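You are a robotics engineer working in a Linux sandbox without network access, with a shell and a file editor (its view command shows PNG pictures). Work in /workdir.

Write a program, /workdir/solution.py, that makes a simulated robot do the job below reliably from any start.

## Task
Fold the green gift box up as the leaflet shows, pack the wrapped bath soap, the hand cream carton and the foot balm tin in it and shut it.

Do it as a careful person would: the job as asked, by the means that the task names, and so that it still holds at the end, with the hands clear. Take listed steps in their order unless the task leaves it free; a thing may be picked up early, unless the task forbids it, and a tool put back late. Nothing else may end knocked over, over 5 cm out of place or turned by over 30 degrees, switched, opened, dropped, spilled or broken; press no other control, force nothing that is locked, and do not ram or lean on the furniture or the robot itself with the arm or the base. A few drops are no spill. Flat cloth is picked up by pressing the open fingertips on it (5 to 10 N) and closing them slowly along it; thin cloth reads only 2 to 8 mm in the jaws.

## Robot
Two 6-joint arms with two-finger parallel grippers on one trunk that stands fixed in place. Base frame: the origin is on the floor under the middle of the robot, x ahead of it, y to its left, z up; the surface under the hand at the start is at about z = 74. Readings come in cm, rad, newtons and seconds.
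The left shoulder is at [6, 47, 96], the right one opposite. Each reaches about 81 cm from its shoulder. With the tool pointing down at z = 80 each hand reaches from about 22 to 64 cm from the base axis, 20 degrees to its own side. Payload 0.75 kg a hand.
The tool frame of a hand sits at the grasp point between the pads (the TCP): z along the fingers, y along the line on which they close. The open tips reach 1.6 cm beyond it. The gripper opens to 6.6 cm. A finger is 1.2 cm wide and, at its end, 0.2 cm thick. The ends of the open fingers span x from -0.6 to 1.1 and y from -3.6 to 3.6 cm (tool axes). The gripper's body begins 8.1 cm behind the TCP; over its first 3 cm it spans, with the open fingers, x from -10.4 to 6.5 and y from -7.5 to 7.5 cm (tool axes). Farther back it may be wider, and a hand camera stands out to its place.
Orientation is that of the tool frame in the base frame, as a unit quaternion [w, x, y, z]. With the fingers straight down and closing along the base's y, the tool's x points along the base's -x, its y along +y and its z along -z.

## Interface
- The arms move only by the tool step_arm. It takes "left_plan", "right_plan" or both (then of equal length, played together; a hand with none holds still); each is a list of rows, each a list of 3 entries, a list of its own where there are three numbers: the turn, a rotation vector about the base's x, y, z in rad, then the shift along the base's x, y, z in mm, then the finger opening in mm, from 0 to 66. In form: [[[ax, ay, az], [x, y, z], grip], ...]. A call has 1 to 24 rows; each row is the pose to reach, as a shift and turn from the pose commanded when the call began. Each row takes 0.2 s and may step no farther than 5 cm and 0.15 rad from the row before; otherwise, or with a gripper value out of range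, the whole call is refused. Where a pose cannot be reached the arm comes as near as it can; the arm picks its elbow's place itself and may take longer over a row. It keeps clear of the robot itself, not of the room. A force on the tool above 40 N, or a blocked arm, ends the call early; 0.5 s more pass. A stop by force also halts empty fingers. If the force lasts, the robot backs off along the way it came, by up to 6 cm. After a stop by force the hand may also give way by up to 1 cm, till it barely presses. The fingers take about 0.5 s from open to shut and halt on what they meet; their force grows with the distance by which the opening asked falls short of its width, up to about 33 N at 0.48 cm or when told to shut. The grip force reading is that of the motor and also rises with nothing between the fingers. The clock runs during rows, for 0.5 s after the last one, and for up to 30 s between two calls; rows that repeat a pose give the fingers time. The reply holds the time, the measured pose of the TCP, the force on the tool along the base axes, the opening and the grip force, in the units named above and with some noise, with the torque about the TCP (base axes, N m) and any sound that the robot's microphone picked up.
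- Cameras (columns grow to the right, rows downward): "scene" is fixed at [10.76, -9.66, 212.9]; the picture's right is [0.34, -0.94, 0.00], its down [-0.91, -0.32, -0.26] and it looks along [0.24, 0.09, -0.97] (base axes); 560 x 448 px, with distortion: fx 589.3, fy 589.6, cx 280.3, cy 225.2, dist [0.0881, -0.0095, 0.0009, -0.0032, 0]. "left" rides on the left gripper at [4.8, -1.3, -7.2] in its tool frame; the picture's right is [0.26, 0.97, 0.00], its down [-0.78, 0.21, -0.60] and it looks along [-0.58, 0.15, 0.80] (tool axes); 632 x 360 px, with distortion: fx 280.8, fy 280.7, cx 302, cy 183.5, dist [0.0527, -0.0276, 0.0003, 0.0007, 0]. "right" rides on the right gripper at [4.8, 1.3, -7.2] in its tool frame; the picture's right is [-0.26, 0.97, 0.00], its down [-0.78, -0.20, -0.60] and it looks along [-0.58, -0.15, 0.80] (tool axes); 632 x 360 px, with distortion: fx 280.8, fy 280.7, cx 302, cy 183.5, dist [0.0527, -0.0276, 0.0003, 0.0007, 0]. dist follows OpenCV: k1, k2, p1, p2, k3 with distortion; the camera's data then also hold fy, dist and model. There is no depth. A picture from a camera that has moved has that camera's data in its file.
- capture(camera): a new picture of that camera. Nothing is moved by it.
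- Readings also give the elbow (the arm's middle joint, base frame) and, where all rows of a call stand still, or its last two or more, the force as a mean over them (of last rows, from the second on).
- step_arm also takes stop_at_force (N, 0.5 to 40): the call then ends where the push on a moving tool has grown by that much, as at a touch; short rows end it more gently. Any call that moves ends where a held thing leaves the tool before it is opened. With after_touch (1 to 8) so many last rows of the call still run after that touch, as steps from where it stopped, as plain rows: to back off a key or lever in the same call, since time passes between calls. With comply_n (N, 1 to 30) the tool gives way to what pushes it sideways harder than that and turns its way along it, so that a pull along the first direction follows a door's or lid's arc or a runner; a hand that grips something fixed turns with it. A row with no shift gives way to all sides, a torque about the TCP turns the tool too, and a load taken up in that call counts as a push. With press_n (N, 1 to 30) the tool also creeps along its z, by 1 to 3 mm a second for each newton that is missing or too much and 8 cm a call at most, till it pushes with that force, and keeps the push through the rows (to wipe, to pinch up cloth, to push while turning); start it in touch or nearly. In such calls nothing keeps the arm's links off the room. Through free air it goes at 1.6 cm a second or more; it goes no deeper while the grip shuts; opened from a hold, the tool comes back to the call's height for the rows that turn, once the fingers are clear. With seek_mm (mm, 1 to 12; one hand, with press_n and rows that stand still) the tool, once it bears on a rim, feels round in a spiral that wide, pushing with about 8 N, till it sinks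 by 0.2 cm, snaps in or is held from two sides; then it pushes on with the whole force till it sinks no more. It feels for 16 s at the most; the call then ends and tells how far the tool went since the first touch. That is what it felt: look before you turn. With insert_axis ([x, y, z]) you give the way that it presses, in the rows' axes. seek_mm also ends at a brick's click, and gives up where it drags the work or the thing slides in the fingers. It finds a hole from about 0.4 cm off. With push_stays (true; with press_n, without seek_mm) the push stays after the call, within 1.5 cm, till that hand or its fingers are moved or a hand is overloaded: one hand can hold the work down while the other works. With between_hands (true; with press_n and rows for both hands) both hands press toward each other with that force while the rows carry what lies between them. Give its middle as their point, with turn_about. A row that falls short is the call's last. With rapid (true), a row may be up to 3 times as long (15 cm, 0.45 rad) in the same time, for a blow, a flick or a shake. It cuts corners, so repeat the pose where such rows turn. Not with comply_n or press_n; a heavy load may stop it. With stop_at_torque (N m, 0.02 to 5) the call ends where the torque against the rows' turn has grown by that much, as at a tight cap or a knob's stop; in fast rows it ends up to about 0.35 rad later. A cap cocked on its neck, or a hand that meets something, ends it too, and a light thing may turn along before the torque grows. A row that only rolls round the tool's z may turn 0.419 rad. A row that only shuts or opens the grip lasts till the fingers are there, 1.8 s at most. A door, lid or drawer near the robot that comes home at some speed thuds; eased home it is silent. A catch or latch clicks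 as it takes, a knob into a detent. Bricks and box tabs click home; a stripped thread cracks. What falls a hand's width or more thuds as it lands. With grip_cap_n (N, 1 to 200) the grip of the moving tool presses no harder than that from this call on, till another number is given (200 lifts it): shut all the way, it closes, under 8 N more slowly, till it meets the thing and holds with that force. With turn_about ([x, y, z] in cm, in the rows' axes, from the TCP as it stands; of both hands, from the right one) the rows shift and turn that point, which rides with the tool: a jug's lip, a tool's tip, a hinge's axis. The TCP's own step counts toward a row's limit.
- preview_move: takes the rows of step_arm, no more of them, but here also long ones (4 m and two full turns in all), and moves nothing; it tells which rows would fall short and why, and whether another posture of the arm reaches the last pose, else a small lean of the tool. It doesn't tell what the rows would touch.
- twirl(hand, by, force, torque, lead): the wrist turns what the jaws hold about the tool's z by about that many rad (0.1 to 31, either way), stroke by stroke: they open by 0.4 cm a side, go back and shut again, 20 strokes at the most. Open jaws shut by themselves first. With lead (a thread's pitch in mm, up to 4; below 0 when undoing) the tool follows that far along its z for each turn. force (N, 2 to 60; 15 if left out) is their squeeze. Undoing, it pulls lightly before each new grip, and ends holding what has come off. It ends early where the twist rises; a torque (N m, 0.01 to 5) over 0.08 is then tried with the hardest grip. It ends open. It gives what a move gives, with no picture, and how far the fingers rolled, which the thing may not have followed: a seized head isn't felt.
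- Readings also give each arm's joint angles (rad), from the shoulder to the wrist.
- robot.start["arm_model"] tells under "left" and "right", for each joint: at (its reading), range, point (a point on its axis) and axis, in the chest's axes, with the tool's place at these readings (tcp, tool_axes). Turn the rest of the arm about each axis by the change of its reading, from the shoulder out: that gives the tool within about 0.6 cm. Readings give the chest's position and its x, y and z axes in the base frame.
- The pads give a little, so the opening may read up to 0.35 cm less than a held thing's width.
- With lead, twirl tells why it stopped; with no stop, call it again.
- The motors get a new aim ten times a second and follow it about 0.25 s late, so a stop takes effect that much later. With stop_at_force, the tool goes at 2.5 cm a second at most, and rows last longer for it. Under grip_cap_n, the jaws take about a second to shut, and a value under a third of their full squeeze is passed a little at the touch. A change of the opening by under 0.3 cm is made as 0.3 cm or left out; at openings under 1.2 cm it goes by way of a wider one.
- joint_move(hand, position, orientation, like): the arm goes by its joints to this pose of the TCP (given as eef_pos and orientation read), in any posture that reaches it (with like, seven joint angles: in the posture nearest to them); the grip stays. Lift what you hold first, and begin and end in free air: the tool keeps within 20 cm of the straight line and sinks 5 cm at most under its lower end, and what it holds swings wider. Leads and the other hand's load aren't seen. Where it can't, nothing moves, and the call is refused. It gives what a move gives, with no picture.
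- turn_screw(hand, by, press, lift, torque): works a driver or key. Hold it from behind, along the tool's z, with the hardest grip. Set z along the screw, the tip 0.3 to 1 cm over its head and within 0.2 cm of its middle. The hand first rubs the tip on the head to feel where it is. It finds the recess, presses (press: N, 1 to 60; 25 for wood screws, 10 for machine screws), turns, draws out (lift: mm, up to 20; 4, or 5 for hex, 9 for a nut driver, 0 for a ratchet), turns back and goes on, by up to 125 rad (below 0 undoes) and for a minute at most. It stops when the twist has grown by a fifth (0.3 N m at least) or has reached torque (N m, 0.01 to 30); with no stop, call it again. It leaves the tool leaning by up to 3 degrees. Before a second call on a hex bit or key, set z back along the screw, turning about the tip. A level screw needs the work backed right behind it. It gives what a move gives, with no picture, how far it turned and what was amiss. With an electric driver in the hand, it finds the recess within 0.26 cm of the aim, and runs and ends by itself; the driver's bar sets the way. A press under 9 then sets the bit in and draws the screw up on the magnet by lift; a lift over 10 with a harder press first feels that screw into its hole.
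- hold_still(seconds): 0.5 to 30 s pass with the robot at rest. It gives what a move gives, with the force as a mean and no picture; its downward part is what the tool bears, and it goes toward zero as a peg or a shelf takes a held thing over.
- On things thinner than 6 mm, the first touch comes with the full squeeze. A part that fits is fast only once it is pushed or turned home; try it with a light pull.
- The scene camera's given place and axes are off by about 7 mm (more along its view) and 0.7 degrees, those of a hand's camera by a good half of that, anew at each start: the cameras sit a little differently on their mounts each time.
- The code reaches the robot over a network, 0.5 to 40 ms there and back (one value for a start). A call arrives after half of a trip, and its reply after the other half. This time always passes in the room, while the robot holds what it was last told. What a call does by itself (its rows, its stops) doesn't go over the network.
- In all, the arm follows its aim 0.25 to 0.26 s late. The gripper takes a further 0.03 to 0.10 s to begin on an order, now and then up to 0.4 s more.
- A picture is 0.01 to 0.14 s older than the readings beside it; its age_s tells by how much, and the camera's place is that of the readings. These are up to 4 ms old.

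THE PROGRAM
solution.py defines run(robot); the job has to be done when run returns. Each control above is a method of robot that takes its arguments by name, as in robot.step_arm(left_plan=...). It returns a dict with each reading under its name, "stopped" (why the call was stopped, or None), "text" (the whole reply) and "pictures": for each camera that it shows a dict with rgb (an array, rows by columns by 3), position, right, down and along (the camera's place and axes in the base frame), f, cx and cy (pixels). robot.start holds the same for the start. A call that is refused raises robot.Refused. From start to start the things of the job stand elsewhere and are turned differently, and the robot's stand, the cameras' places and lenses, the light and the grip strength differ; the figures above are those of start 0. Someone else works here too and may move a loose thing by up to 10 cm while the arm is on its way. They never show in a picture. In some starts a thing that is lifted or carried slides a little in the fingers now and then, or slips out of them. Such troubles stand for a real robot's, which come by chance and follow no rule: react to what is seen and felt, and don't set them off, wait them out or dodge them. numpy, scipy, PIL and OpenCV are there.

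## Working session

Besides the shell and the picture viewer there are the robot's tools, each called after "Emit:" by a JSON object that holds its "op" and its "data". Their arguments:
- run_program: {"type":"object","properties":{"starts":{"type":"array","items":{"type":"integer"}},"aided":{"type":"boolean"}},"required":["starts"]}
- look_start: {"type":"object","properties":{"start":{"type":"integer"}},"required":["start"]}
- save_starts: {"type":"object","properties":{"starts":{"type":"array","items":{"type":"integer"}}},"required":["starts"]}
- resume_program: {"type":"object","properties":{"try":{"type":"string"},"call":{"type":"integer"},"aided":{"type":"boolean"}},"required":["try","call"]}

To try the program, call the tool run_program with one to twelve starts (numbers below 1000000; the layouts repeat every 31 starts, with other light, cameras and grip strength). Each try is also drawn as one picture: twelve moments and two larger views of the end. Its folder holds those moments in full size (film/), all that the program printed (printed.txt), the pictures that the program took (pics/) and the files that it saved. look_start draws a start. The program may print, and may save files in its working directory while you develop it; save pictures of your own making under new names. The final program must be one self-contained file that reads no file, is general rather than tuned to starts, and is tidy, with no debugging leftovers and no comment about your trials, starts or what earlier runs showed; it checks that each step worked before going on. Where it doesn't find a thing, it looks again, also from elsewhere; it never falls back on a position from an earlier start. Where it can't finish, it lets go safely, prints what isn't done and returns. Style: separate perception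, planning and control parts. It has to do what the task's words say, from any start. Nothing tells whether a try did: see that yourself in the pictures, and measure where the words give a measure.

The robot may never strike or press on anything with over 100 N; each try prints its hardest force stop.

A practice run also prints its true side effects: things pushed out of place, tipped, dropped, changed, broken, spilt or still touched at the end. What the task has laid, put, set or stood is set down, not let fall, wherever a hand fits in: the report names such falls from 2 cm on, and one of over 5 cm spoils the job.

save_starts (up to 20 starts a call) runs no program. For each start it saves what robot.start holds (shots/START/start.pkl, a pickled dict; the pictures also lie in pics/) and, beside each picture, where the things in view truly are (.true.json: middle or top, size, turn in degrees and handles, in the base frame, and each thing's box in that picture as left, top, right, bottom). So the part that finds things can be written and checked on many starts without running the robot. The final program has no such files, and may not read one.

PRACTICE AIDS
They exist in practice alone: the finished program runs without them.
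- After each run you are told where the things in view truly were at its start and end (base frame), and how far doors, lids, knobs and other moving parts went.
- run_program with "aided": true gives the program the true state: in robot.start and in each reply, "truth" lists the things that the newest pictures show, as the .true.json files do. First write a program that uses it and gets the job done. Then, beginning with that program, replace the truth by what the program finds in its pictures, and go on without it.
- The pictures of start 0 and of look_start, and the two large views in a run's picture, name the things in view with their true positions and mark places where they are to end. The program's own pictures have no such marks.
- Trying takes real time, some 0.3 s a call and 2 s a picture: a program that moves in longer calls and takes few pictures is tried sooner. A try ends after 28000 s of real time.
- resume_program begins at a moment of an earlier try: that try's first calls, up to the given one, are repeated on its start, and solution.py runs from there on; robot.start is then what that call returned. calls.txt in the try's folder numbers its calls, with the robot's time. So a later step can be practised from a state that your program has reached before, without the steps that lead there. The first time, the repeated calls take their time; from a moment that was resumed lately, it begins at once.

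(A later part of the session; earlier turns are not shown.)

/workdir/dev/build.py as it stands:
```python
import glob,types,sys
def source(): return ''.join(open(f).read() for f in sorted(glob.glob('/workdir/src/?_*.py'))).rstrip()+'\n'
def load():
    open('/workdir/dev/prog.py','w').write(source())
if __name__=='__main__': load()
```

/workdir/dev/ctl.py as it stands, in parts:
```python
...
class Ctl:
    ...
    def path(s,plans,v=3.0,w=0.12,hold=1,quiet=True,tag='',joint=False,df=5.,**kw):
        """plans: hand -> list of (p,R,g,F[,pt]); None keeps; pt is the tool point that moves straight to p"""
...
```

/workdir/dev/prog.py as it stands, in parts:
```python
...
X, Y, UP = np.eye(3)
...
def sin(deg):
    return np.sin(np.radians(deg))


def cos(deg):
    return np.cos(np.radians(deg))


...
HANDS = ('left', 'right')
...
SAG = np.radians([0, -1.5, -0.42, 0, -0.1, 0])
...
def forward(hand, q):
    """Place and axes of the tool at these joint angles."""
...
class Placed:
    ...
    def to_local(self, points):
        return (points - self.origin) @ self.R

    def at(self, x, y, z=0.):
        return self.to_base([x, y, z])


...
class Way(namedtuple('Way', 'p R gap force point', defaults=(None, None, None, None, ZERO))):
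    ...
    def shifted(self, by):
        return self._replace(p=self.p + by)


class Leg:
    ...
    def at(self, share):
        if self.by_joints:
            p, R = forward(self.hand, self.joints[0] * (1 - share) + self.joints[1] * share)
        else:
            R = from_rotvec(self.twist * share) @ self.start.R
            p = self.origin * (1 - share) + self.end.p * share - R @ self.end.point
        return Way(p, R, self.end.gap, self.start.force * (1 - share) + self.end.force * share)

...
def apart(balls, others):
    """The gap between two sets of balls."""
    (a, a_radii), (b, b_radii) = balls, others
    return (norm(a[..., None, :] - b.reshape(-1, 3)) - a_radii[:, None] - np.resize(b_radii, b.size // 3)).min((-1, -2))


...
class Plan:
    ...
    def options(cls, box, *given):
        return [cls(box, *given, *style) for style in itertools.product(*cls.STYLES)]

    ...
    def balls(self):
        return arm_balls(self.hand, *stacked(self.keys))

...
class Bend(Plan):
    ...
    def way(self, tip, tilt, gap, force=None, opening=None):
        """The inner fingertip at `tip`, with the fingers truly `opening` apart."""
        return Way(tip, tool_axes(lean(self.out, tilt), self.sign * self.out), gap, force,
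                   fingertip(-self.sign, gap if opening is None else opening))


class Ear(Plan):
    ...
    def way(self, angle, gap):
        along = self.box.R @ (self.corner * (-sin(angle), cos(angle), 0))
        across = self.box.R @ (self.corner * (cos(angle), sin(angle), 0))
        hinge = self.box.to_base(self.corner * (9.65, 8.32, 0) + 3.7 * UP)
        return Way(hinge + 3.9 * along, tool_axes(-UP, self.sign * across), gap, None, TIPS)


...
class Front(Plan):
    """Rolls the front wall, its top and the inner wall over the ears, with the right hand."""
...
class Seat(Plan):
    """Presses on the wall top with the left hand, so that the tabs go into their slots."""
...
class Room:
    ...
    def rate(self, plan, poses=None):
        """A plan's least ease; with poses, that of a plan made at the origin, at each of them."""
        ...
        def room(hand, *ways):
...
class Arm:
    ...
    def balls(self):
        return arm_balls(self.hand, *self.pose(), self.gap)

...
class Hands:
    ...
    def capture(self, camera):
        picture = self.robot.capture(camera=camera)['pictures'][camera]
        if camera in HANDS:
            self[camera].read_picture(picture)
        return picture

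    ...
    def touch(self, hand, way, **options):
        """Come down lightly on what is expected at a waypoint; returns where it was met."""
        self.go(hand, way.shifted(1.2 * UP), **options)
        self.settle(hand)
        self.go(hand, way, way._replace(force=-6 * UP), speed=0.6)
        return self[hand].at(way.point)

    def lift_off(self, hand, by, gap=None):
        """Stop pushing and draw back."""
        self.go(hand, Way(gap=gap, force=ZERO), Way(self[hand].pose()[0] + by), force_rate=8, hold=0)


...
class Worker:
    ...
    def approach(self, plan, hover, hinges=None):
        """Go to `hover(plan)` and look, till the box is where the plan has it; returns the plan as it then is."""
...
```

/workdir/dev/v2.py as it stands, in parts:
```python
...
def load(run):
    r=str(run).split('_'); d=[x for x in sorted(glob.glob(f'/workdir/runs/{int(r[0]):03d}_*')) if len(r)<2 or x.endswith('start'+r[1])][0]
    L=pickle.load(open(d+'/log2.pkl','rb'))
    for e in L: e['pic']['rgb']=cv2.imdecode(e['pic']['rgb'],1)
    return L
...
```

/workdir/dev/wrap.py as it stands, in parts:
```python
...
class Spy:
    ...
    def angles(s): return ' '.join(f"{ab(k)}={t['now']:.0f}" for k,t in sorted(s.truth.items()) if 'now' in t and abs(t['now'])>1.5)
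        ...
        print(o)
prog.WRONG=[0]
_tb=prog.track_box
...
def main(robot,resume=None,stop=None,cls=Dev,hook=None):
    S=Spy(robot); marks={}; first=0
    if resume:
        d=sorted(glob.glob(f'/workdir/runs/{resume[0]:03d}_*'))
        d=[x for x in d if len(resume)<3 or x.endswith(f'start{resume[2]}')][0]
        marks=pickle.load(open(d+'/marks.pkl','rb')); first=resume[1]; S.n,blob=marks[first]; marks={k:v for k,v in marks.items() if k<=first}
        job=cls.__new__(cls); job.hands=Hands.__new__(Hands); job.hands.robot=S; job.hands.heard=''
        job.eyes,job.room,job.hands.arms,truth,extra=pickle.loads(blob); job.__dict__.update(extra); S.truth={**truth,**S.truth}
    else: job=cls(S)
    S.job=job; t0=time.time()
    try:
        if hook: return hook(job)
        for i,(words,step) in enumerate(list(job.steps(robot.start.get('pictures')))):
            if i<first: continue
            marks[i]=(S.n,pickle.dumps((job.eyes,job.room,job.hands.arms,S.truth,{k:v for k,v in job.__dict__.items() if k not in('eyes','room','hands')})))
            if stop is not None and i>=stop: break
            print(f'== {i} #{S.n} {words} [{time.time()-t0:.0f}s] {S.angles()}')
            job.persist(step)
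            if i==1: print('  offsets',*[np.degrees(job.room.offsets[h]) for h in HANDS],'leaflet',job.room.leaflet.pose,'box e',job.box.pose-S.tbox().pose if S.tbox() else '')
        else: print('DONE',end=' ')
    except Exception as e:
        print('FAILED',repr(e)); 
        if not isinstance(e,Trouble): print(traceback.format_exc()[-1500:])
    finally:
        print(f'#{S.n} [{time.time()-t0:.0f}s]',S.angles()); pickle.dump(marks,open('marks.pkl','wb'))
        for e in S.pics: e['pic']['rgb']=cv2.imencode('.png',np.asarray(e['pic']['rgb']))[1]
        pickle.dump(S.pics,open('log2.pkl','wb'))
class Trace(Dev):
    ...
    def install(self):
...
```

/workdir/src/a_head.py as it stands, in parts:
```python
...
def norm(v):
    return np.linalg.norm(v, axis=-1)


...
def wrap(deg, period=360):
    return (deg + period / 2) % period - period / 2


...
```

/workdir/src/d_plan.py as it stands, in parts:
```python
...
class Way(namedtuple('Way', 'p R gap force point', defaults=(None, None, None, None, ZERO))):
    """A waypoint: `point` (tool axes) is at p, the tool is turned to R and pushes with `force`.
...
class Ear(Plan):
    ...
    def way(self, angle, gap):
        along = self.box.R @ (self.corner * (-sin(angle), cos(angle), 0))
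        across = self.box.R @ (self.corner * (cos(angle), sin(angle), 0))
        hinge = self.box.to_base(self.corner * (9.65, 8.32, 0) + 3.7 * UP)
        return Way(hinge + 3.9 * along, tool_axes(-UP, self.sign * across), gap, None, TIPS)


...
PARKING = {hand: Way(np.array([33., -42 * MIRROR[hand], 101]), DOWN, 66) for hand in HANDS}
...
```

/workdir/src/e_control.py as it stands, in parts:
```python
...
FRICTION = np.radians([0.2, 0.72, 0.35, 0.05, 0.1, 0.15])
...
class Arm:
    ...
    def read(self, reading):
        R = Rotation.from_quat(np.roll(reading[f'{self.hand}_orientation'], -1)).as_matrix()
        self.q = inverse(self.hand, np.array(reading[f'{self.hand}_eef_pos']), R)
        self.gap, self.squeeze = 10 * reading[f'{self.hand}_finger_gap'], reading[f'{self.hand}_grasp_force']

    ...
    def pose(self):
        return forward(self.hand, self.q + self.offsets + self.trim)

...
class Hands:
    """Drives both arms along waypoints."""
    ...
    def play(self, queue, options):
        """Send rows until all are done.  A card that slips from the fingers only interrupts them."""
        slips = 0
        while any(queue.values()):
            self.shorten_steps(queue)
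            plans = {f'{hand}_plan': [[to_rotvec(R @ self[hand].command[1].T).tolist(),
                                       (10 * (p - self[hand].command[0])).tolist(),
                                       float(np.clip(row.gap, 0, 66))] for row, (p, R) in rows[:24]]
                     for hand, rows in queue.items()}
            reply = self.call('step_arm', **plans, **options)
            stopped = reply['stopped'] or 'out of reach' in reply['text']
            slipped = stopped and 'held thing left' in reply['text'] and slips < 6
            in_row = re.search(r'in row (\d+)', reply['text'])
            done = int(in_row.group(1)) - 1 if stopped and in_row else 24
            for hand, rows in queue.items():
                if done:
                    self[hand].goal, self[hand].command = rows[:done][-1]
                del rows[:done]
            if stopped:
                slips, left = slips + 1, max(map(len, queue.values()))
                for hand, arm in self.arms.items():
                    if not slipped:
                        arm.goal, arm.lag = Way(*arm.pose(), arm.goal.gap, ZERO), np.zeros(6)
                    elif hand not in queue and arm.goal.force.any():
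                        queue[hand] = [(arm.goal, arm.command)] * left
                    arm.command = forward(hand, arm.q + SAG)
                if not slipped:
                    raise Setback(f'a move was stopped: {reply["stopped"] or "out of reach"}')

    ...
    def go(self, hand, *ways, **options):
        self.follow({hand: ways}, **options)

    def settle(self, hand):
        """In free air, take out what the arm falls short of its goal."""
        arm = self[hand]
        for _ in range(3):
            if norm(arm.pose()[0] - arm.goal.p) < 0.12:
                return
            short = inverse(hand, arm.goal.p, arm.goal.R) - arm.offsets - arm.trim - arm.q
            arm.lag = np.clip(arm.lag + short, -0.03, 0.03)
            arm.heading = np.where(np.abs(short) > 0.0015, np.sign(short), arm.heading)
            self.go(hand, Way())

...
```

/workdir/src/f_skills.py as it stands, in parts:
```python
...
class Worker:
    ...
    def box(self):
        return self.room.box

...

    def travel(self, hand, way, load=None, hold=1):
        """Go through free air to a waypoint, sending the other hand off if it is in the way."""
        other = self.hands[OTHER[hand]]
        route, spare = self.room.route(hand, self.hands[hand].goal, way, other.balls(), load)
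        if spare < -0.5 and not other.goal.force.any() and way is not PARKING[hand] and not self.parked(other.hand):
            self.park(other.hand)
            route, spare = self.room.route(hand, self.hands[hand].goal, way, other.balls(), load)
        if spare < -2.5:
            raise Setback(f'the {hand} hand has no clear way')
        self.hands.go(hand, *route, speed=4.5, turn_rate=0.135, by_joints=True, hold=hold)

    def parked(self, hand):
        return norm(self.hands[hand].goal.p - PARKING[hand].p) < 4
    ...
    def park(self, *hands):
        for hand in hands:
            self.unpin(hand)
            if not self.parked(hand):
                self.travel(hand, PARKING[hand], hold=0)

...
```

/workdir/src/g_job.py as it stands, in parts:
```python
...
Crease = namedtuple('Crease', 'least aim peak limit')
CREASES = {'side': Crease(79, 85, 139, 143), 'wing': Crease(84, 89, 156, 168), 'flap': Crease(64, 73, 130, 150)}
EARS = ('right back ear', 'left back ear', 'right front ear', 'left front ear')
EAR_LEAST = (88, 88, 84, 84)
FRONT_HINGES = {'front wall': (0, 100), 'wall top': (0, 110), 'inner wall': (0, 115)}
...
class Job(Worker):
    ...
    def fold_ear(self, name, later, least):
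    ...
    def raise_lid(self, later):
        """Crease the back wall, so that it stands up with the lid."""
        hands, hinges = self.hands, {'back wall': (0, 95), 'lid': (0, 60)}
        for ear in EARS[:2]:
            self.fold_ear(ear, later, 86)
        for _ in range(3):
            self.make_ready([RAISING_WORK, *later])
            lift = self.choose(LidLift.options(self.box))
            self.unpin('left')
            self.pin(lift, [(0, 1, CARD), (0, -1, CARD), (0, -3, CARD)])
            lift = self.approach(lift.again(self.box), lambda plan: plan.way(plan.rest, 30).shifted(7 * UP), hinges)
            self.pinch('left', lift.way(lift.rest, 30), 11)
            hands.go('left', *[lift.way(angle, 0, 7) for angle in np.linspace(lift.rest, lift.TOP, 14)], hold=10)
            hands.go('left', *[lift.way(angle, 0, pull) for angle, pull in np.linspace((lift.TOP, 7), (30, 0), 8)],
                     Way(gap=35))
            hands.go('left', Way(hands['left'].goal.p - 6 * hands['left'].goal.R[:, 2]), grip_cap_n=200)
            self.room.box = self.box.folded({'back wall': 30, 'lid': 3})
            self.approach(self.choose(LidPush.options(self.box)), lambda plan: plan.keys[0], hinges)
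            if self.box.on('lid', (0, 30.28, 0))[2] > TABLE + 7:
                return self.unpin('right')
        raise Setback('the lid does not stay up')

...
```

```bash
cd /workdir && python3 - <<'E'
p='src/e_control.py'; s=open(p).read()
s=s.replace("""                for hand, arm in self.arms.items():
                    if not slipped:""","""                for hand in HANDS if reply['stopped'] else list(queue):
                    arm = self[hand]
                    if not slipped:""")
s=s.replace("""    def settle(self, hand):""","""    def take_bearings(self, hand):
        \"\"\"In free air, see that the arm is about at its goal; if not, reckon its command anew.\"\"\"
        arm = self[hand]
        if norm(arm.pose()[0] - arm.goal.p) > 1.2:
            arm.command = forward(hand, arm.q + SAG + arm.lag + FRICTION * arm.heading)
            self.go(hand, Way())

    def settle(self, hand):""")
open(p,'w').write(s)
p='src/f_skills.py'; s=open(p).read()
s=s.replace("""by_joints=True, hold=hold)
""","""by_joints=True, hold=hold)
        self.hands.take_bearings(hand)
""")
s=s.replace("def travel(self, hand, way, load=None, hold=1):","def travel(self, hand, way, load=None, hold=1):")
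s=s.replace("self.travel(hand, PARKING[hand], hold=0)","self.travel(hand, PARKING[hand])")
open(p,'w').write(s)
p='src/d_plan.py'; s=open(p).read()
s=s.replace("across = self.box.R @ (self.corner * (cos(angle), sin(angle), 0))","across = self.box.R @ (self.corner * (cos(max(angle, 0)), sin(max(angle, 0)), 0))")
open(p,'w').write(s)
p='src/g_job.py'; s=open(p).read()
s=s.replace("Crease(79, 85, 139, 143)","Crease(79.5, 85, 139, 140)").replace("EAR_LEAST = (88, 88, 84, 84)","EAR_LEAST = (87, 87, 83, 83)").replace("self.fold_ear(ear, later, 86)","self.fold_ear(ear, later, 85.5)")
open(p,'w').write(s)
p='dev/wrap.py'; s=open(p).read()
s=s.replace("prog.WRONG=[0]","""ERR=[]
_bear=Hands.take_bearings
def bear(s,hand):
    a=s[hand]; e=a.pose()[0]-a.goal.p; ERR.append(e)
    if norm(e)>1.2: print('    bearings',hand,e)
    _bear(s,hand)
Hands.take_bearings=bear
prog.WRONG=[0]""")
s=s.replace("""        print(f'#{S.n} [{time.time()-t0:.0f}s]',S.angles());""","""        if ERR: print('travel err',np.percentile(norm(np.array(ERR)),[50,90,100]),np.mean(ERR,0))
        print(f'#{S.n} [{time.time()-t0:.0f}s]',S.angles());""")
open(p,'w').write(s)
E
python3 dev/build.py
cat > solution.py <<'E'
import sys; sys.path.insert(0,'/workdir/dev')
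from wrap import *
class T(Trace):
    who=('raise_lid','shut'); cam='scene'; show=['back wall','lid','lid flap']
    def raise_lid(s,later): s.install(); super().raise_lid(later)
def run(robot): main(robot,cls=T,resume=(75,7))
E
```

```text
(no output)
```

Emit:
{"op": "resume_program", "data": {"try": "075_start26", "call": 257, "aided": true}}

```text
start 26: the program ran to its end; ended at 1366 s after 570 calls; force stops 1, the hardest at 49 N; side effects: gb box flap is still touched; picture: runs/077_start26/film.png
truly, at the start (base frame, cm): green gift box middle [43.5, 16.5, 74.1], turned 0.0 degrees; wrapped bath soap middle [48.9, -17.0, 75.1], turned -152.0 degrees; green gift box inside top [43.5, 16.7, 74.3], turned 0.0 degrees; hand cream carton middle [35.0, -32.4, 75.1], turned 73.0 degrees; foot balm tin middle [38.2, -21.6, 75.1], turned 2.0 degrees; green gift box left front ear middle [31.2, 5.3, 74.1], turned to -0.0 degrees (shut 90.0, open 0.0); green gift box left side middle [31.2, 16.6, 74.1], turned to 0.0 degrees (shut 90.0, open 0.0); green gift box front wall middle [43.5, 5.2, 74.1], turned to -0.0 degrees (shut 90.0, open 0.0); green gift box wall top middle [43.4, 2.2, 74.1], turned to -0.0 degrees (shut 90.0, open 0.0); green gift box inner wall middle [43.4, -0.8, 74.1], turned to -0.0 degrees (shut 90.0, open 0.0); green gift box left back ear middle [31.3, 27.9, 74.1], turned to 0.0 degrees (shut 90.0, open 0.0); green gift box back wall middle [43.6, 27.8, 74.1], turned to -0.0 degrees (shut 90.0, open 0.0); green gift box right front ear middle [55.8, 5.1, 74.1], turned to -0.0 degrees (shut 90.0, open 0.0); green gift box right side middle [55.9, 16.4, 74.1], turned to 0.0 degrees (shut 90.0, open 0.0);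 green gift box right back ear middle [55.9, 27.7, 74.1], turned to 0.0 degrees (shut 90.0, open 0.0); green gift box left lid wing middle [32.5, 39.1, 74.1], turned to 0.0 degrees (shut 90.0, open 0.0)
truly, at the end (base frame, cm): green gift box middle [38.8, 1.1, 74.1], turned -19.0 degrees; wrapped bath soap middle [39.8, -1.3, 75.4], turned 71.0 degrees; green gift box inside top [38.8, 1.3, 74.3], turned -19.0 degrees; hand cream carton middle [35.3, 2.8, 75.4], turned -107.0 degrees; foot balm tin middle [42.4, 4.9, 75.4], turned -103.0 degrees; green gift box wall top middle [36.0, -6.8, 79.5], turned to 84.2 degrees (shut 90.0, open 0.0); green gift box front wall middle [35.9, -7.1, 76.8], turned to 89.2 degrees (shut 90.0, open 0.0); green gift box inner wall middle [36.2, -6.4, 76.9], turned to 94.9 degrees (shut 90.0, open 0.0); green gift box lid middle [45.5, 20.7, 79.5], turned to 23.2 degrees (shut 90.0, open 0.0); green gift box right lid wing middle [53.9, 16.9, 81.4], turned to 91.7 degrees (shut 90.0, open 0.0); green gift box right front ear middle [42.4, -9.0, 76.8], turned to 89.5 degrees (shut 90.0, open 0.0); green gift box lid flap middle [47.3, 25.8, 85.7], turned to 95.9 degrees (shut 90.0, open 0.0); green gift box left lid wing middle [36.6, 22.9, 81.4], turned to 91.0 degrees (shut 90.0, open 0.0); green gift box back wall middle [42.4, 11.8, 74.6], turned to 10.0 degrees (shut 90.0, open 0.0); green gift box right back ear middle [47.9, 6.9, 76.8], turned to 88.5 degrees (shut 90.0, open 0.0); green gift box left side middle [29.6, 4.3, 76.8], turned to 89.0 degrees (shut 90.0, open 0.0)
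truly, parts that move: green gift box left front ear turns from 90 (shut) to 0 (open) degrees: -0 at the start, -17.3 to 161.1 on the way, 89.6 at the end; green gift box left side turns from 90 (shut) to 0 (open) degrees: 0 at the start, 0 to 89.8 on the way, 89 at the end; green gift box front wall turns from 90 (shut) to 0 (open) degrees: -0 at the start, -0 to 91.3 on the way, 89.2 at the end; green gift box wall top turns from 90 (shut) to 0 (open) degrees: -0 at the start, -0 to 87.4 on the way, 84.2 at the end; green gift box inner wall turns from 90 (shut) to 0 (open) degrees: -0 at the start, -0 to 118.9 on the way, 94.9 at the end; green gift box left back ear turns from 90 (shut) to 0 (open) degrees: 0 at the start, 0 to 89.1 on the way, 88 at the end; green gift box back wall turns from 90 (shut) to 0 (open) degrees: -0 at the start, -1.4 to 63.7 on the way, 10 at the end; green gift box right front ear turns from 90 (shut) to 0 (open) degrees: -0 at the start, -0 to 104 on the way, 89.5 at the end
lf=76
    !767 ['stopped in row 12 (left hand): the arm was blocked; the commanded pose is now the measured one']
Trying again: a move was stopped: stopped in row 12 (left hand): the arm was blocked; the commanded pose is now the measured one.
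    bearings left [-1.  -0.6  0.7]
  plan Tuck (1,) 6.8 
  #777 approach r [ 38.2   1.7 -13.8] e[ 0.5 -0.9 -1.8] bw=-4/4 l=15/9 trim[-0.2 -0.4 -0.2]0.9 w0.017
  #780 approach r [ 38.2   1.8 -13.9] e[ 0.5 -0.8 -1.9] bw=2/4 l=7/9 trim[-0.1 -0.3 -0. ]1.1 w0.022
  plan LidPush (1,) 12.5 
      #787 L2000 r +[-0.09 -8.33  5.69] -[-0.09 -8.33  5.69] g0/0/20 F[ 1 -2 16] T[ 37.7    2.6  -12.01] bw=4 l=9 lf=76
      #790 L2004 l +[0.11 5.26 8.  ] -[0.11 5.26 8.  ] g0/0/20 F[-4  2  2] T[ 38.3    1.9  -15.93] bw=2 l=9 lf=59
      #792 L2005 l +[-0.37  9.28  3.43] -[-0.37  5.59  6.59] g49/49/0 F[1 0 1] T[ 38.3    1.9  -15.94] bw=2 l=9 lf=59
      #794 L2006 r +[  0.08 -11.37   7.57] -[  0.08 -11.37   7.57] g0/0/20 F[ 2  3 -2] T[ 38.4    1.9  -15.96] bw=2 l=9 lf=59
  #796 shut r [ 38.6   2.6 -19.1] e[ 0.2  0.7 -3.1] l=65/9 lf=62/59 trim[-0.   0.7 -0.2]0.5 w0.188
      #798 L2011 r +[-0.09 -8.65 11.71] -[-0.09 -8.65 11.71] g0/0/19 F[-3 -3  1] T[ 38.4    1.9  -15.96] bw=2 l=9 lf=59
      #801 L2013 r +[-0.63 -5.76  9.78] -[-0.63 -5.76  9.78] g0/0/20 F[-3 -3  2] T[ 38.4    1.9  -15.96] bw=2 l=9 lf=59
      #803 L2016 r +[-0.68 -5.56  7.82] -[-0.68 -5.56  7.82] g0/0/20 F[1 1 3] T[ 38.4    1.9  -15.96] bw=2 l=9 lf=59
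      #805 L2018 l +[-1.12  9.66  1.8 ] -[-1.07  5.05  4.09] g52/50/0 F[-4  4  3] T[ 38.4    1.9  -15.96] bw=2 l=9 lf=59
      #807 L2019 r +[  0.02 -11.11   7.16] -[  0.02 -11.11   7.16] g0/0/20 F[ 2  3 -2] T[ 38.4    1.9  -15.96] bw=2 l=9 lf=59
  #809 shut r [ 38.6   2.9 -19.9] e[ 0.2  1.  -4. ] l=66/9 lf=53/59 trim[ 0.1  0.9 -0.1]0.6 w0.188
Trying again: the flap did not go in.
  plan Tuck (1,) 3.4 
  #818 approach r [ 38.8   1.7 -17.6] e[ 0.4 -0.2 -1.6] bw=13/2 l=-5/9 trim[ 0.  -0.1  0.1]0.5 w0.002
  plan LidPush (1,) 9.9 
      #825 L2000 r +[ 0.15 -8.38  5.9 ] -[ 0.15 -8.38  5.9 ] g0/0/20 F[ 0 -1 18] T[ 38.4    2.   -16.05] bw=3 l=9 lf=76
    !827 ['stopped in row 11 (left hand): the arm was blocked; the commanded pose is now the measured one']
FAILED Setback('a move was stopped: stopped in row 11 (left hand): the arm was blocked; the commanded pose is now the measured one')
travel err [0.4 0.7 1.4] [-0.2 -0.  -0.1]
#827 [419s] bw=10 fw=89 iw=95 lbe=88 lfe=90 llw=91 ls=89 l=23 lf=96 rbe=88 rfe=90 rlw=92 rs=89 wt=84
```

```bash
cd /workdir && sed -n 1,80p runs/077_start26/printed.txt | cut -c1-175 | grep -v "goods\|bend l\|plan Bend\|put r" | head -62
```

```text
== 7 #257 fold the left front ear in [0s] lbe=89 lfe=-17 ls=84 rbe=89 rfe=88 rs=82
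  plan Ear ('left front ear', -1) 2.5 
  #260 approach r [39.7  0.  -9.9] e[ 0.9 -0.6 -0.2] lfe=-16/-17 trim[ 0.1  0.  -0. ]0.5 w0.000
  #268 fold_ear r [ 39.7   0.1 -10.1] e[ 0.9 -0.5 -0.4] lfe=91/90 ls=85/85 trim[ 0.1 -0.1 -0.1]0.6 w0.001
== 8 #268 roll the front wall over the ears [13s] lbe=89 lfe=90 ls=85 rbe=89 rfe=88 rs=82
  plan Front (1,) 6.5 
  plan Pin ('left', (0, 11.5, 0.28), 30, 0, 270) 13.3 7.7
  #290 approach l [ 39.7   0.1 -10.1] e[ 0.9 -0.5 -0.4]  trim[0.  0.2 0. ]0.5 w0.000
  #298 approach r [ 39.7   0.  -10.1] e[ 0.9 -0.5 -0.3] fw=-1/0 wt=4/0 iw=0/0 trim[-0.1 -0.  -0.3]0.4 w0.001
  #319 crease_front r [ 39.5   0.2 -10.8] e[ 0.8 -0.4 -0.6] fw=44/27 wt=6/32 iw=-0/6 trim[0.3 0.9 0.6]1.2 w0.028
  #322 approach r [ 39.5   0.1 -10.6] e[ 0.8 -0.5 -0.4] fw=38/27 wt=14/32 iw=7/6 trim[0.2 0.1 0.1]0.4 w0.004
    !334 ['stopped in row 4 (right hand): the force on the tool passed its limit at 49 N (the readings are from after the']
Trying again: a move was stopped: stopped in row 4 (right hand): the force on the tool passed its limit at 49 N (the readings are from after the stop); the commanded pose is n
  plan Front (1,) 6.7 
  plan Pin ('left', (0, 11.5, 0.28), 30, 0, 270) 13.3 7.7
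  #343 approach l [ 39.1  -0.7 -11.1] e[ 0.5 -1.3 -1. ]  trim[ 0.3 -0.1  0.1]1.1 w0.023
  #351 approach r [ 39.5   0.1 -10.4] e[ 0.9 -0.5 -0.3] fw=18/16 wt=16/24 iw=7/3 trim[-0.2 -0.  -0. ]0.3 w0.004
Trying again: the inner wall did not come down.
  plan Front (1,) 6.7 
  plan Pin ('left', (0, 11.5, 0.28), 30, 0, 270) 13.3 7.7
  #368 approach l [40.1  3.3 -8.8] e[ 1.  -0.2  0. ]  trim[ 0.1  0.  -0.8]1.6 w0.076
  #371 approach l [40.2  3.5 -8.8] e[1.1 0.  0. ]  trim[-0.7  0.1 -0.2]2.9 w0.083
  #378 approach r [40.1  2.9 -9.1] e[ 0.9 -0.5 -0.3] fw=54/51 wt=29/40 iw=9/4 trim[ 0.1  0.1 -0.1]0.3 w0.000
  #395 crease_front r [40.1  2.9 -9.1] e[ 0.9 -0.5 -0.2] fw=55/52 wt=31/40 iw=6/4 trim[-0.2  0.   0.1]0.3 w0.000
  #398 approach r [40.1  2.9 -9.1] e[ 0.9 -0.5 -0.2] fw=55/52 wt=34/40 iw=4/4 trim[-0.1  0.   0.1]0.5 w0.000
  #408 latch_front  [39.4  4.2 -8.1] e[ 0.7 -0.6 -0.8]  w0.003
  plan Seat (-7.5, 30, 50, 270) 2.3 4.1
  #424 latch_front r [39.3  4.5 -8.6] e[ 0.7 -0.4 -1. ] fw=94/90 wt=39/70 iw=96/108 trim[ 0.2  0.3 -0. ]0.3 w0.002
Trying again: the tabs did not click.
  plan Front (1,) 1.6 
  plan Pin ('left', (0, 11.5, 0.28), 30, 0, 270) 14.0 7.7
  #433 approach l [39.3  4.4 -8.6] e[ 0.7 -0.5 -1. ]  trim[-0.2  0.1  0. ]0.2 w0.001
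  #442 approach r [39.6  4.3 -7.8] e[ 0.9 -0.6 -0.2] fw=57/52 wt=16/47 iw=94/66 trim[-0.1  0.  -0. ]0.3 w0.005
  #452 latch_front  [39.4  5.2 -6.6] e[ 0.8 -0.5 -0.6]  w0.000
  plan Seat (-7.5, 30, 50, 315) 2.0 4.4
    !458 ['heard: click, click']
  #464 latch_front r [39.3  5.3 -7.6] e[ 0.6 -0.4 -1.1] fw=93/90 wt=58/82 iw=88/97 trim[ 0.2  0.2 -0. ]0.1 w0.002
== 9 #464 fold the right lid wing [161s] fw=90 iw=97 lbe=89 lfe=90 ls=89 rbe=89 rfe=90 rs=89 wt=82
  #468 approach l [39.2  5.2 -7.7] e[ 0.5 -0.5 -1.2] rlw=5/0 trim[0.  0.1 0.2]1.2 w0.001
== 10 #520 fold the left lid wing [216s] fw=90 iw=98 lbe=88 lfe=90 ls=89 rbe=89 rfe=90 rlw=92 rs=89 wt=82
  #524 approach l [37.6  5.9 -6.8] e[ 0.6 -0.5 -1.2] llw=-7/0 trim[0.1 0.1 0.1]0.2 w0.001
== 11 #569 fold the lid flap [257s] fw=90 iw=98 lbe=88 lfe=90 llw=91 ls=89 rbe=89 rfe=90 rlw=92 rs=89 wt=82
  #572 approach l [37.1  6.1 -6.9] e[ 0.6 -0.4 -1.2] lf=-2/0 trim[-0.1  0.2 -0. ]0.4 w0.001
== 12 #608 raise the back wall and the lid [287s] fw=90 iw=98 lbe=88 lfe=90 llw=91 ls=89 lf=76 rbe=89 rfe=90 rlw=92 rs=89 wt=81
  plan LidLift (1, -45) 4.7 
  plan Pin ('right', (0, -1, 0.28), 30, 0, 180) 9.6 3.1
  #611 approach r [37.1  5.7 -6.6] e[ 0.7 -0.5 -1.1]  trim[ 0.1 -0.   0.1]0.1 w0.009
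  #618 approach l [37.   5.8 -6.8] e[ 0.6 -0.4 -1.3] bw=1/0 l=-2/-0 trim[ 0.1  0.1 -0. ]0.3 w0.000
      #624 L1973 l +[-0.57 15.01 22.15] -[-0.57 14.8  21.95] g3/0/12 F[-3  4 -7] T[36.2  6.3 -4.5] bw=64 l=8 lf=57
      #626 L1974 l +[-0.37 26.72 15.15] -[-0.34 23.34 14.15] g35/35/0 F[ 3 -2  1] T[36.2   6.2  -4.75] bw=22 l=-1 lf=72
      #628 L1976 l +[-0.58 25.23 20.81] -[-0.56 21.84 19.83] g35/35/0 F[ 0  1 -2] T[36.2   6.2  -4.79] bw=22 l=-1 lf=72
  plan LidPush (1,) 13.5 
  #631 approach l [36.8  5.9 -6.1] e[ 0.6 -0.3 -1.4] bw=23/22 l=-2/-1 trim[0.2 0.2 0.1]0.3 w0.000
== 13 #632 pack the carton [306s] bw=22 fw=90 iw=98 lbe=88 lfe=90 llw=91 ls=89 lf=72 rbe=89 rfe=90 rlw=92 rs=89 wt=81
== 14 #655 pack the tin [318s] bw=22 fw=90 iw=98 lbe=88 lfe=90 llw=91 ls=89 lf=72 rbe=89 rfe=90 rlw=92 rs=89 wt=81
== 15 #677 pack the soap [329s] bw=22 fw=90 iw=98 lbe=88 lfe=90 llw=91 ls=89 lf=72 rbe=89 rfe=90 rlw=92 rs=89 wt=81
```

```bash
cd /workdir && grep -n "== 16" -A16 runs/077_start26/printed.txt | cut -c1-175; sed -n '323,335p' runs/077_start26/calls.txt | cut -c1-100
```

```text
83:== 16 #697 shut the lid [340s] bw=22 fw=90 iw=98 lbe=88 lfe=90 llw=91 ls=89 lf=72 rbe=89 rfe=90 rlw=92 rs=89 wt=81
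84-  plan Tuck (1,) 8.1 
85-  #700 approach r [36.9  5.9 -6.2] e[ 0.7 -0.3 -1.5] bw=23/22 l=-4/-1 trim[-0.2  0.  -0.1]0.5 w0.005
86-  plan LidPush (1,) 13.6 
87-      #706 L2000 r +[-0.19 -8.52  5.55] -[-0.19 -8.52  5.55] g0/0/4 F[ 3  3 14] T[36.2  6.3 -4.7] bw=22 l=-1 lf=72
88-      #709 L2004 l +[-0.16  5.52  8.16] -[-0.16  5.52  8.16] g0/0/18 F[-3  2  1] T[36.6   5.5  -5.98] bw=15 l=4 lf=72
89-      #711 L2005 l +[-0.54  9.51  3.82] -[-0.59  5.81  7.03] g49/49/0 F[0 0 1] T[36.6   5.5  -5.98] bw=15 l=4 lf=72
90-      #713 L2006 r +[ -0.11 -11.45   7.  ] -[ -0.11 -11.45   7.  ] g0/0/4 F[ 3  2 -2] T[36.6   5.5  -6.04] bw=15 l=4 lf=72
91-  #715 shut r [ 36.6   6.4 -10.5] e[ 0.   0.9 -4.4] l=64/4 lf=58/72 trim[ 0.4  1.  -0.5]0.6 w0.183
92-      #717 L2011 r +[-0.33 -8.55 12.15] -[-0.33 -8.55 12.15] g0/0/4 F[-1 -2  2] T[36.6   5.5  -6.04] bw=15 l=4 lf=72
93-      #722 L2013 r +[-0.81 -5.96  9.71] -[-0.81 -5.96  9.71] g0/0/4 F[-3 -3  2] T[36.6   5.5  -6.04] bw=15 l=4 lf=72
94-      #724 L2016 r +[-1.03 -5.92  7.43] -[-1.03 -5.92  7.43] g0/0/4 F[0 0 2] T[36.6   5.5  -6.04] bw=15 l=4 lf=72
95-      #726 L2018 l +[-1.39  9.92  2.36] -[-1.43  5.55  4.57] g49/50/0 F[-4  2  1] T[36.6   5.5  -6.04] bw=15 l=4 lf=72
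96-      #728 L2019 r +[ -0.03 -11.72   6.85] -[ -0.03 -11.72   6.85] g0/0/3 F[ 2  3 -3] T[36.6   5.5  -6.04] bw=15 l=4 lf=72
97-  #730 shut r [ 36.7   6.5 -11.5] e[ 0.1  1.  -5.5] l=65/4 lf=53/72 trim[ 0.2  0.9 -0.1]0.6 w0.199
98-Trying again: the flap did not go in.
99-  plan Tuck (1,) 5.2 
323 570.3 s step_arm
324 571.2 s step_arm
325 572.1 s step_arm
326 573.7 s step_arm
327 575.4 s step_arm
328 580.7 s step_arm
329 581.7 s step_arm
330 584.2 s step_arm
331 585.1 s step_arm
332 586.0 s step_arm
333 587.0 s step_arm
334 588.1 s step_arm
335 589.1 s step_arm
```

```bash
cd /workdir && python3 - <<'E'
p='dev/wrap.py'; s=open(p).read()
s=s.replace("""        marks=pickle.load(open(d+'/marks.pkl','rb')); first=resume[1]; S.n,blob=marks[first]; marks={k:v for k,v in marks.items() if k<=first}
""","""        marks=pickle.load(open(d+'/marks.pkl','rb')); first=resume[1]
        if first>20:
            e=[e for e in pickle.load(open(d+'/log2.pkl','rb')) if e['n']==first][0]; S.n=first; first=max(k for k,v in marks.items() if v[0]<=S.n)
            st=pickle.loads(e['state']); st[1].box=e.get('box',st[1].box); blob=pickle.dumps((*st,e['truth'],pickle.loads(marks[first][1])[4]))
        else: S.n,blob=marks[first]
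        marks={k:v for k,v in marks.items() if k<=first}
""")
open(p,'w').write(s)
E
cat > solution.py <<'E'
import sys; sys.path.insert(0,'/workdir/dev')
from wrap import *
def hook(J):
    H=J.hands; S=H.robot
    def st():
        H.capture('left'); T=S.truth; return f"{T['wall top']['now']:.0f}/{T['inner wall']['now']:.0f}"
    plan=Front(J.box,1); plan.keys=[H['right'].goal._replace(gap=30)]
    for o in Seat.options(J.box):
        r=J.room.rate(o); d=apart(o.balls(),plan.balls()).min()
        if r>0 and d>2: print(o.style,round(r,1),round(d,1),end='; ')
    print(st())
    for style in [(-7.5,30,50,270),(-7.5,30,50,315)]:
        seat=Seat(J.box,*style); seat=J.approach(seat,lambda p:p.keys[0]); o=str(style)
        for dy in (-0.6,-0.3,0,0.25):
            w=seat.way.shifted(dy*J.box.R[:,1])
            tip=H.touch('left',w); H.go('left',Way(tip,force=-28*UP,point=w.point),hold=2)
            o+=f" | {dy}: {J.box.to_local(H['left'].at(w.point))[1:].round(2).tolist()} F{S.last['left_wrist_force'][2]:.0f} "+st(); H.lift_off('left',2*UP); o+=' '+st()
        print(o); H.lift_off('left',4*UP)
def run(robot): main(robot,resume=(77,408),hook=hook)
E
```

```text
(no output)
```

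Emit:
{"op": "resume_program", "data": {"try": "077_start26", "call": 408, "aided": true}}

```text
start 26: the program ran to its end; ended at 701 s after 0 calls; force stops 1, the hardest at 49 N; side effects: gb box front is still touched; gb box inner is still touched; picture: runs/078_start26/film.png
truly, at the start (base frame, cm): green gift box middle [43.5, 16.5, 74.1], turned 0.0 degrees; wrapped bath soap middle [48.9, -17.0, 75.1], turned -152.0 degrees; green gift box inside top [43.5, 16.7, 74.3], turned 0.0 degrees; hand cream carton middle [35.0, -32.4, 75.1], turned 73.0 degrees; foot balm tin middle [38.2, -21.6, 75.1], turned 2.0 degrees; green gift box left front ear middle [31.2, 5.3, 74.1], turned to -0.0 degrees (shut 90.0, open 0.0); green gift box left side middle [31.2, 16.6, 74.1], turned to 0.0 degrees (shut 90.0, open 0.0); green gift box front wall middle [43.5, 5.2, 74.1], turned to -0.0 degrees (shut 90.0, open 0.0); green gift box wall top middle [43.4, 2.2, 74.1], turned to -0.0 degrees (shut 90.0, open 0.0); green gift box inner wall middle [43.4, -0.8, 74.1], turned to -0.0 degrees (shut 90.0, open 0.0); green gift box left back ear middle [31.3, 27.9, 74.1], turned to 0.0 degrees (shut 90.0, open 0.0); green gift box back wall middle [43.6, 27.8, 74.1], turned to -0.0 degrees (shut 90.0, open 0.0); green gift box right front ear middle [55.8, 5.1, 74.1], turned to -0.0 degrees (shut 90.0, open 0.0); green gift box right side middle [55.9, 16.4, 74.1], turned to 0.0 degrees (shut 90.0, open 0.0); green gift box right back ear middle [55.9, 27.7, 74.1], turned to 0.0 degrees (shut 90.0, open 0.0); green gift box left lid wing middle [32.5, 39.1, 74.1], turned to 0.0 degrees (shut 90.0, open 0.0)
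truly, at the end (base frame, cm): green gift box middle [38.7, 4.8, 74.3], turned -7.0 degrees; wrapped bath soap middle [45.2, -37.6, 75.1], turned -180.0 degrees; green gift box inside top [38.8, 4.9, 74.5], turned -7.0 degrees; foot balm tin middle [59.1, -37.3, 75.1], turned -98.0 degrees; green gift box inner wall middle [37.7, -3.2, 77.1], turned to 110.6 degrees (shut 90.0, open 0.0); green gift box front wall middle [37.6, -3.9, 76.8], turned to 90.0 degrees (shut 90.0, open 0.0); green gift box wall top middle [37.7, -3.6, 79.6], turned to 69.5 degrees (shut 90.0, open 0.0); green gift box right front ear middle [44.4, -4.4, 76.9], turned to 89.6 degrees (shut 90.0, open 0.0); green gift box right back ear middle [46.5, 12.2, 77.1], turned to 89.0 degrees (shut 90.0, open 0.0); green gift box back wall middle [40.2, 16.0, 74.4], turned to -1.3 degrees (shut 90.0, open 0.0); green gift box right side middle [48.4, 3.5, 77.0], turned to 88.8 degrees (shut 90.0, open 0.0); green gift box left back ear middle [33.1, 13.9, 77.2], turned to 88.6 degrees (shut 90.0, open 0.0); green gift box lid middle [41.6, 26.7, 74.3], turned to -0.3 degrees (shut 90.0, open 0.0); green gift box left side middle [29.1, 5.9, 77.0], turned to 88.9 degrees (shut 90.0, open 0.0); green gift box right lid wing middle [52.8, 25.6, 74.3], turned to 0.4 degrees (shut 90.0, open 0.0); green gift box left lid wing middle [30.4, 28.5, 74.3], turned to 0.2 degrees (shut 90.0, open 0.0)
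truly, parts that move: green gift box left front ear turns from 90 (shut) to 0 (open) degrees: -0 at the start, -17.3 to 161.1 on the way, 89.6 at the end; green gift box left side turns from 90 (shut) to 0 (open) degrees: 0 at the start, 0 to 89.8 on the way, 88.9 at the end; green gift box front wall turns from 90 (shut) to 0 (open) degrees: -0 at the start, -0 to 91.3 on the way, 90 at the end; green gift box wall top turns from 90 (shut) to 0 (open) degrees: -0 at the start, -0 to 87.4 on the way, 69.5 at the end; green gift box inner wall turns from 90 (shut) to 0 (open) degrees: -0 at the start, -0 to 110.8 on the way, 110.6 at the end; green gift box left back ear turns from 90 (shut) to 0 (open) degrees: 0 at the start, 0 to 89.1 on the way, 88.6 at the end; green gift box back wall turns from 90 (shut) to 0 (open) degrees: -0 at the start, -1.3 to 8.9 on the way, -1.3 at the end; green gift box right front ear turns from 90 (shut) to 0 (open) degrees: -0 at the start, -0 to 104 on the way, 89.6 at the end
FAILED TypeError("type numpy.ndarray doesn't define __round__ method")
Traceback (most recent call last):
  File "/workdir/dev/wrap.py", line 91, in main
    if hook: return hook(job)
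                    ~~~~^^^^^
  File "solution.py", line 10, in hook
    if r>0 and d>2: print(o.style,round(r,1),round(d,1),end='; ')
                                  ~~~~~^^^^^
TypeError: type numpy.ndarray doesn't define __round__ method

#408 [0s] fw=90 iw=111 lbe=89 lfe=90 ls=89 rbe=89 rfe=90 rs=89 wt=70
```

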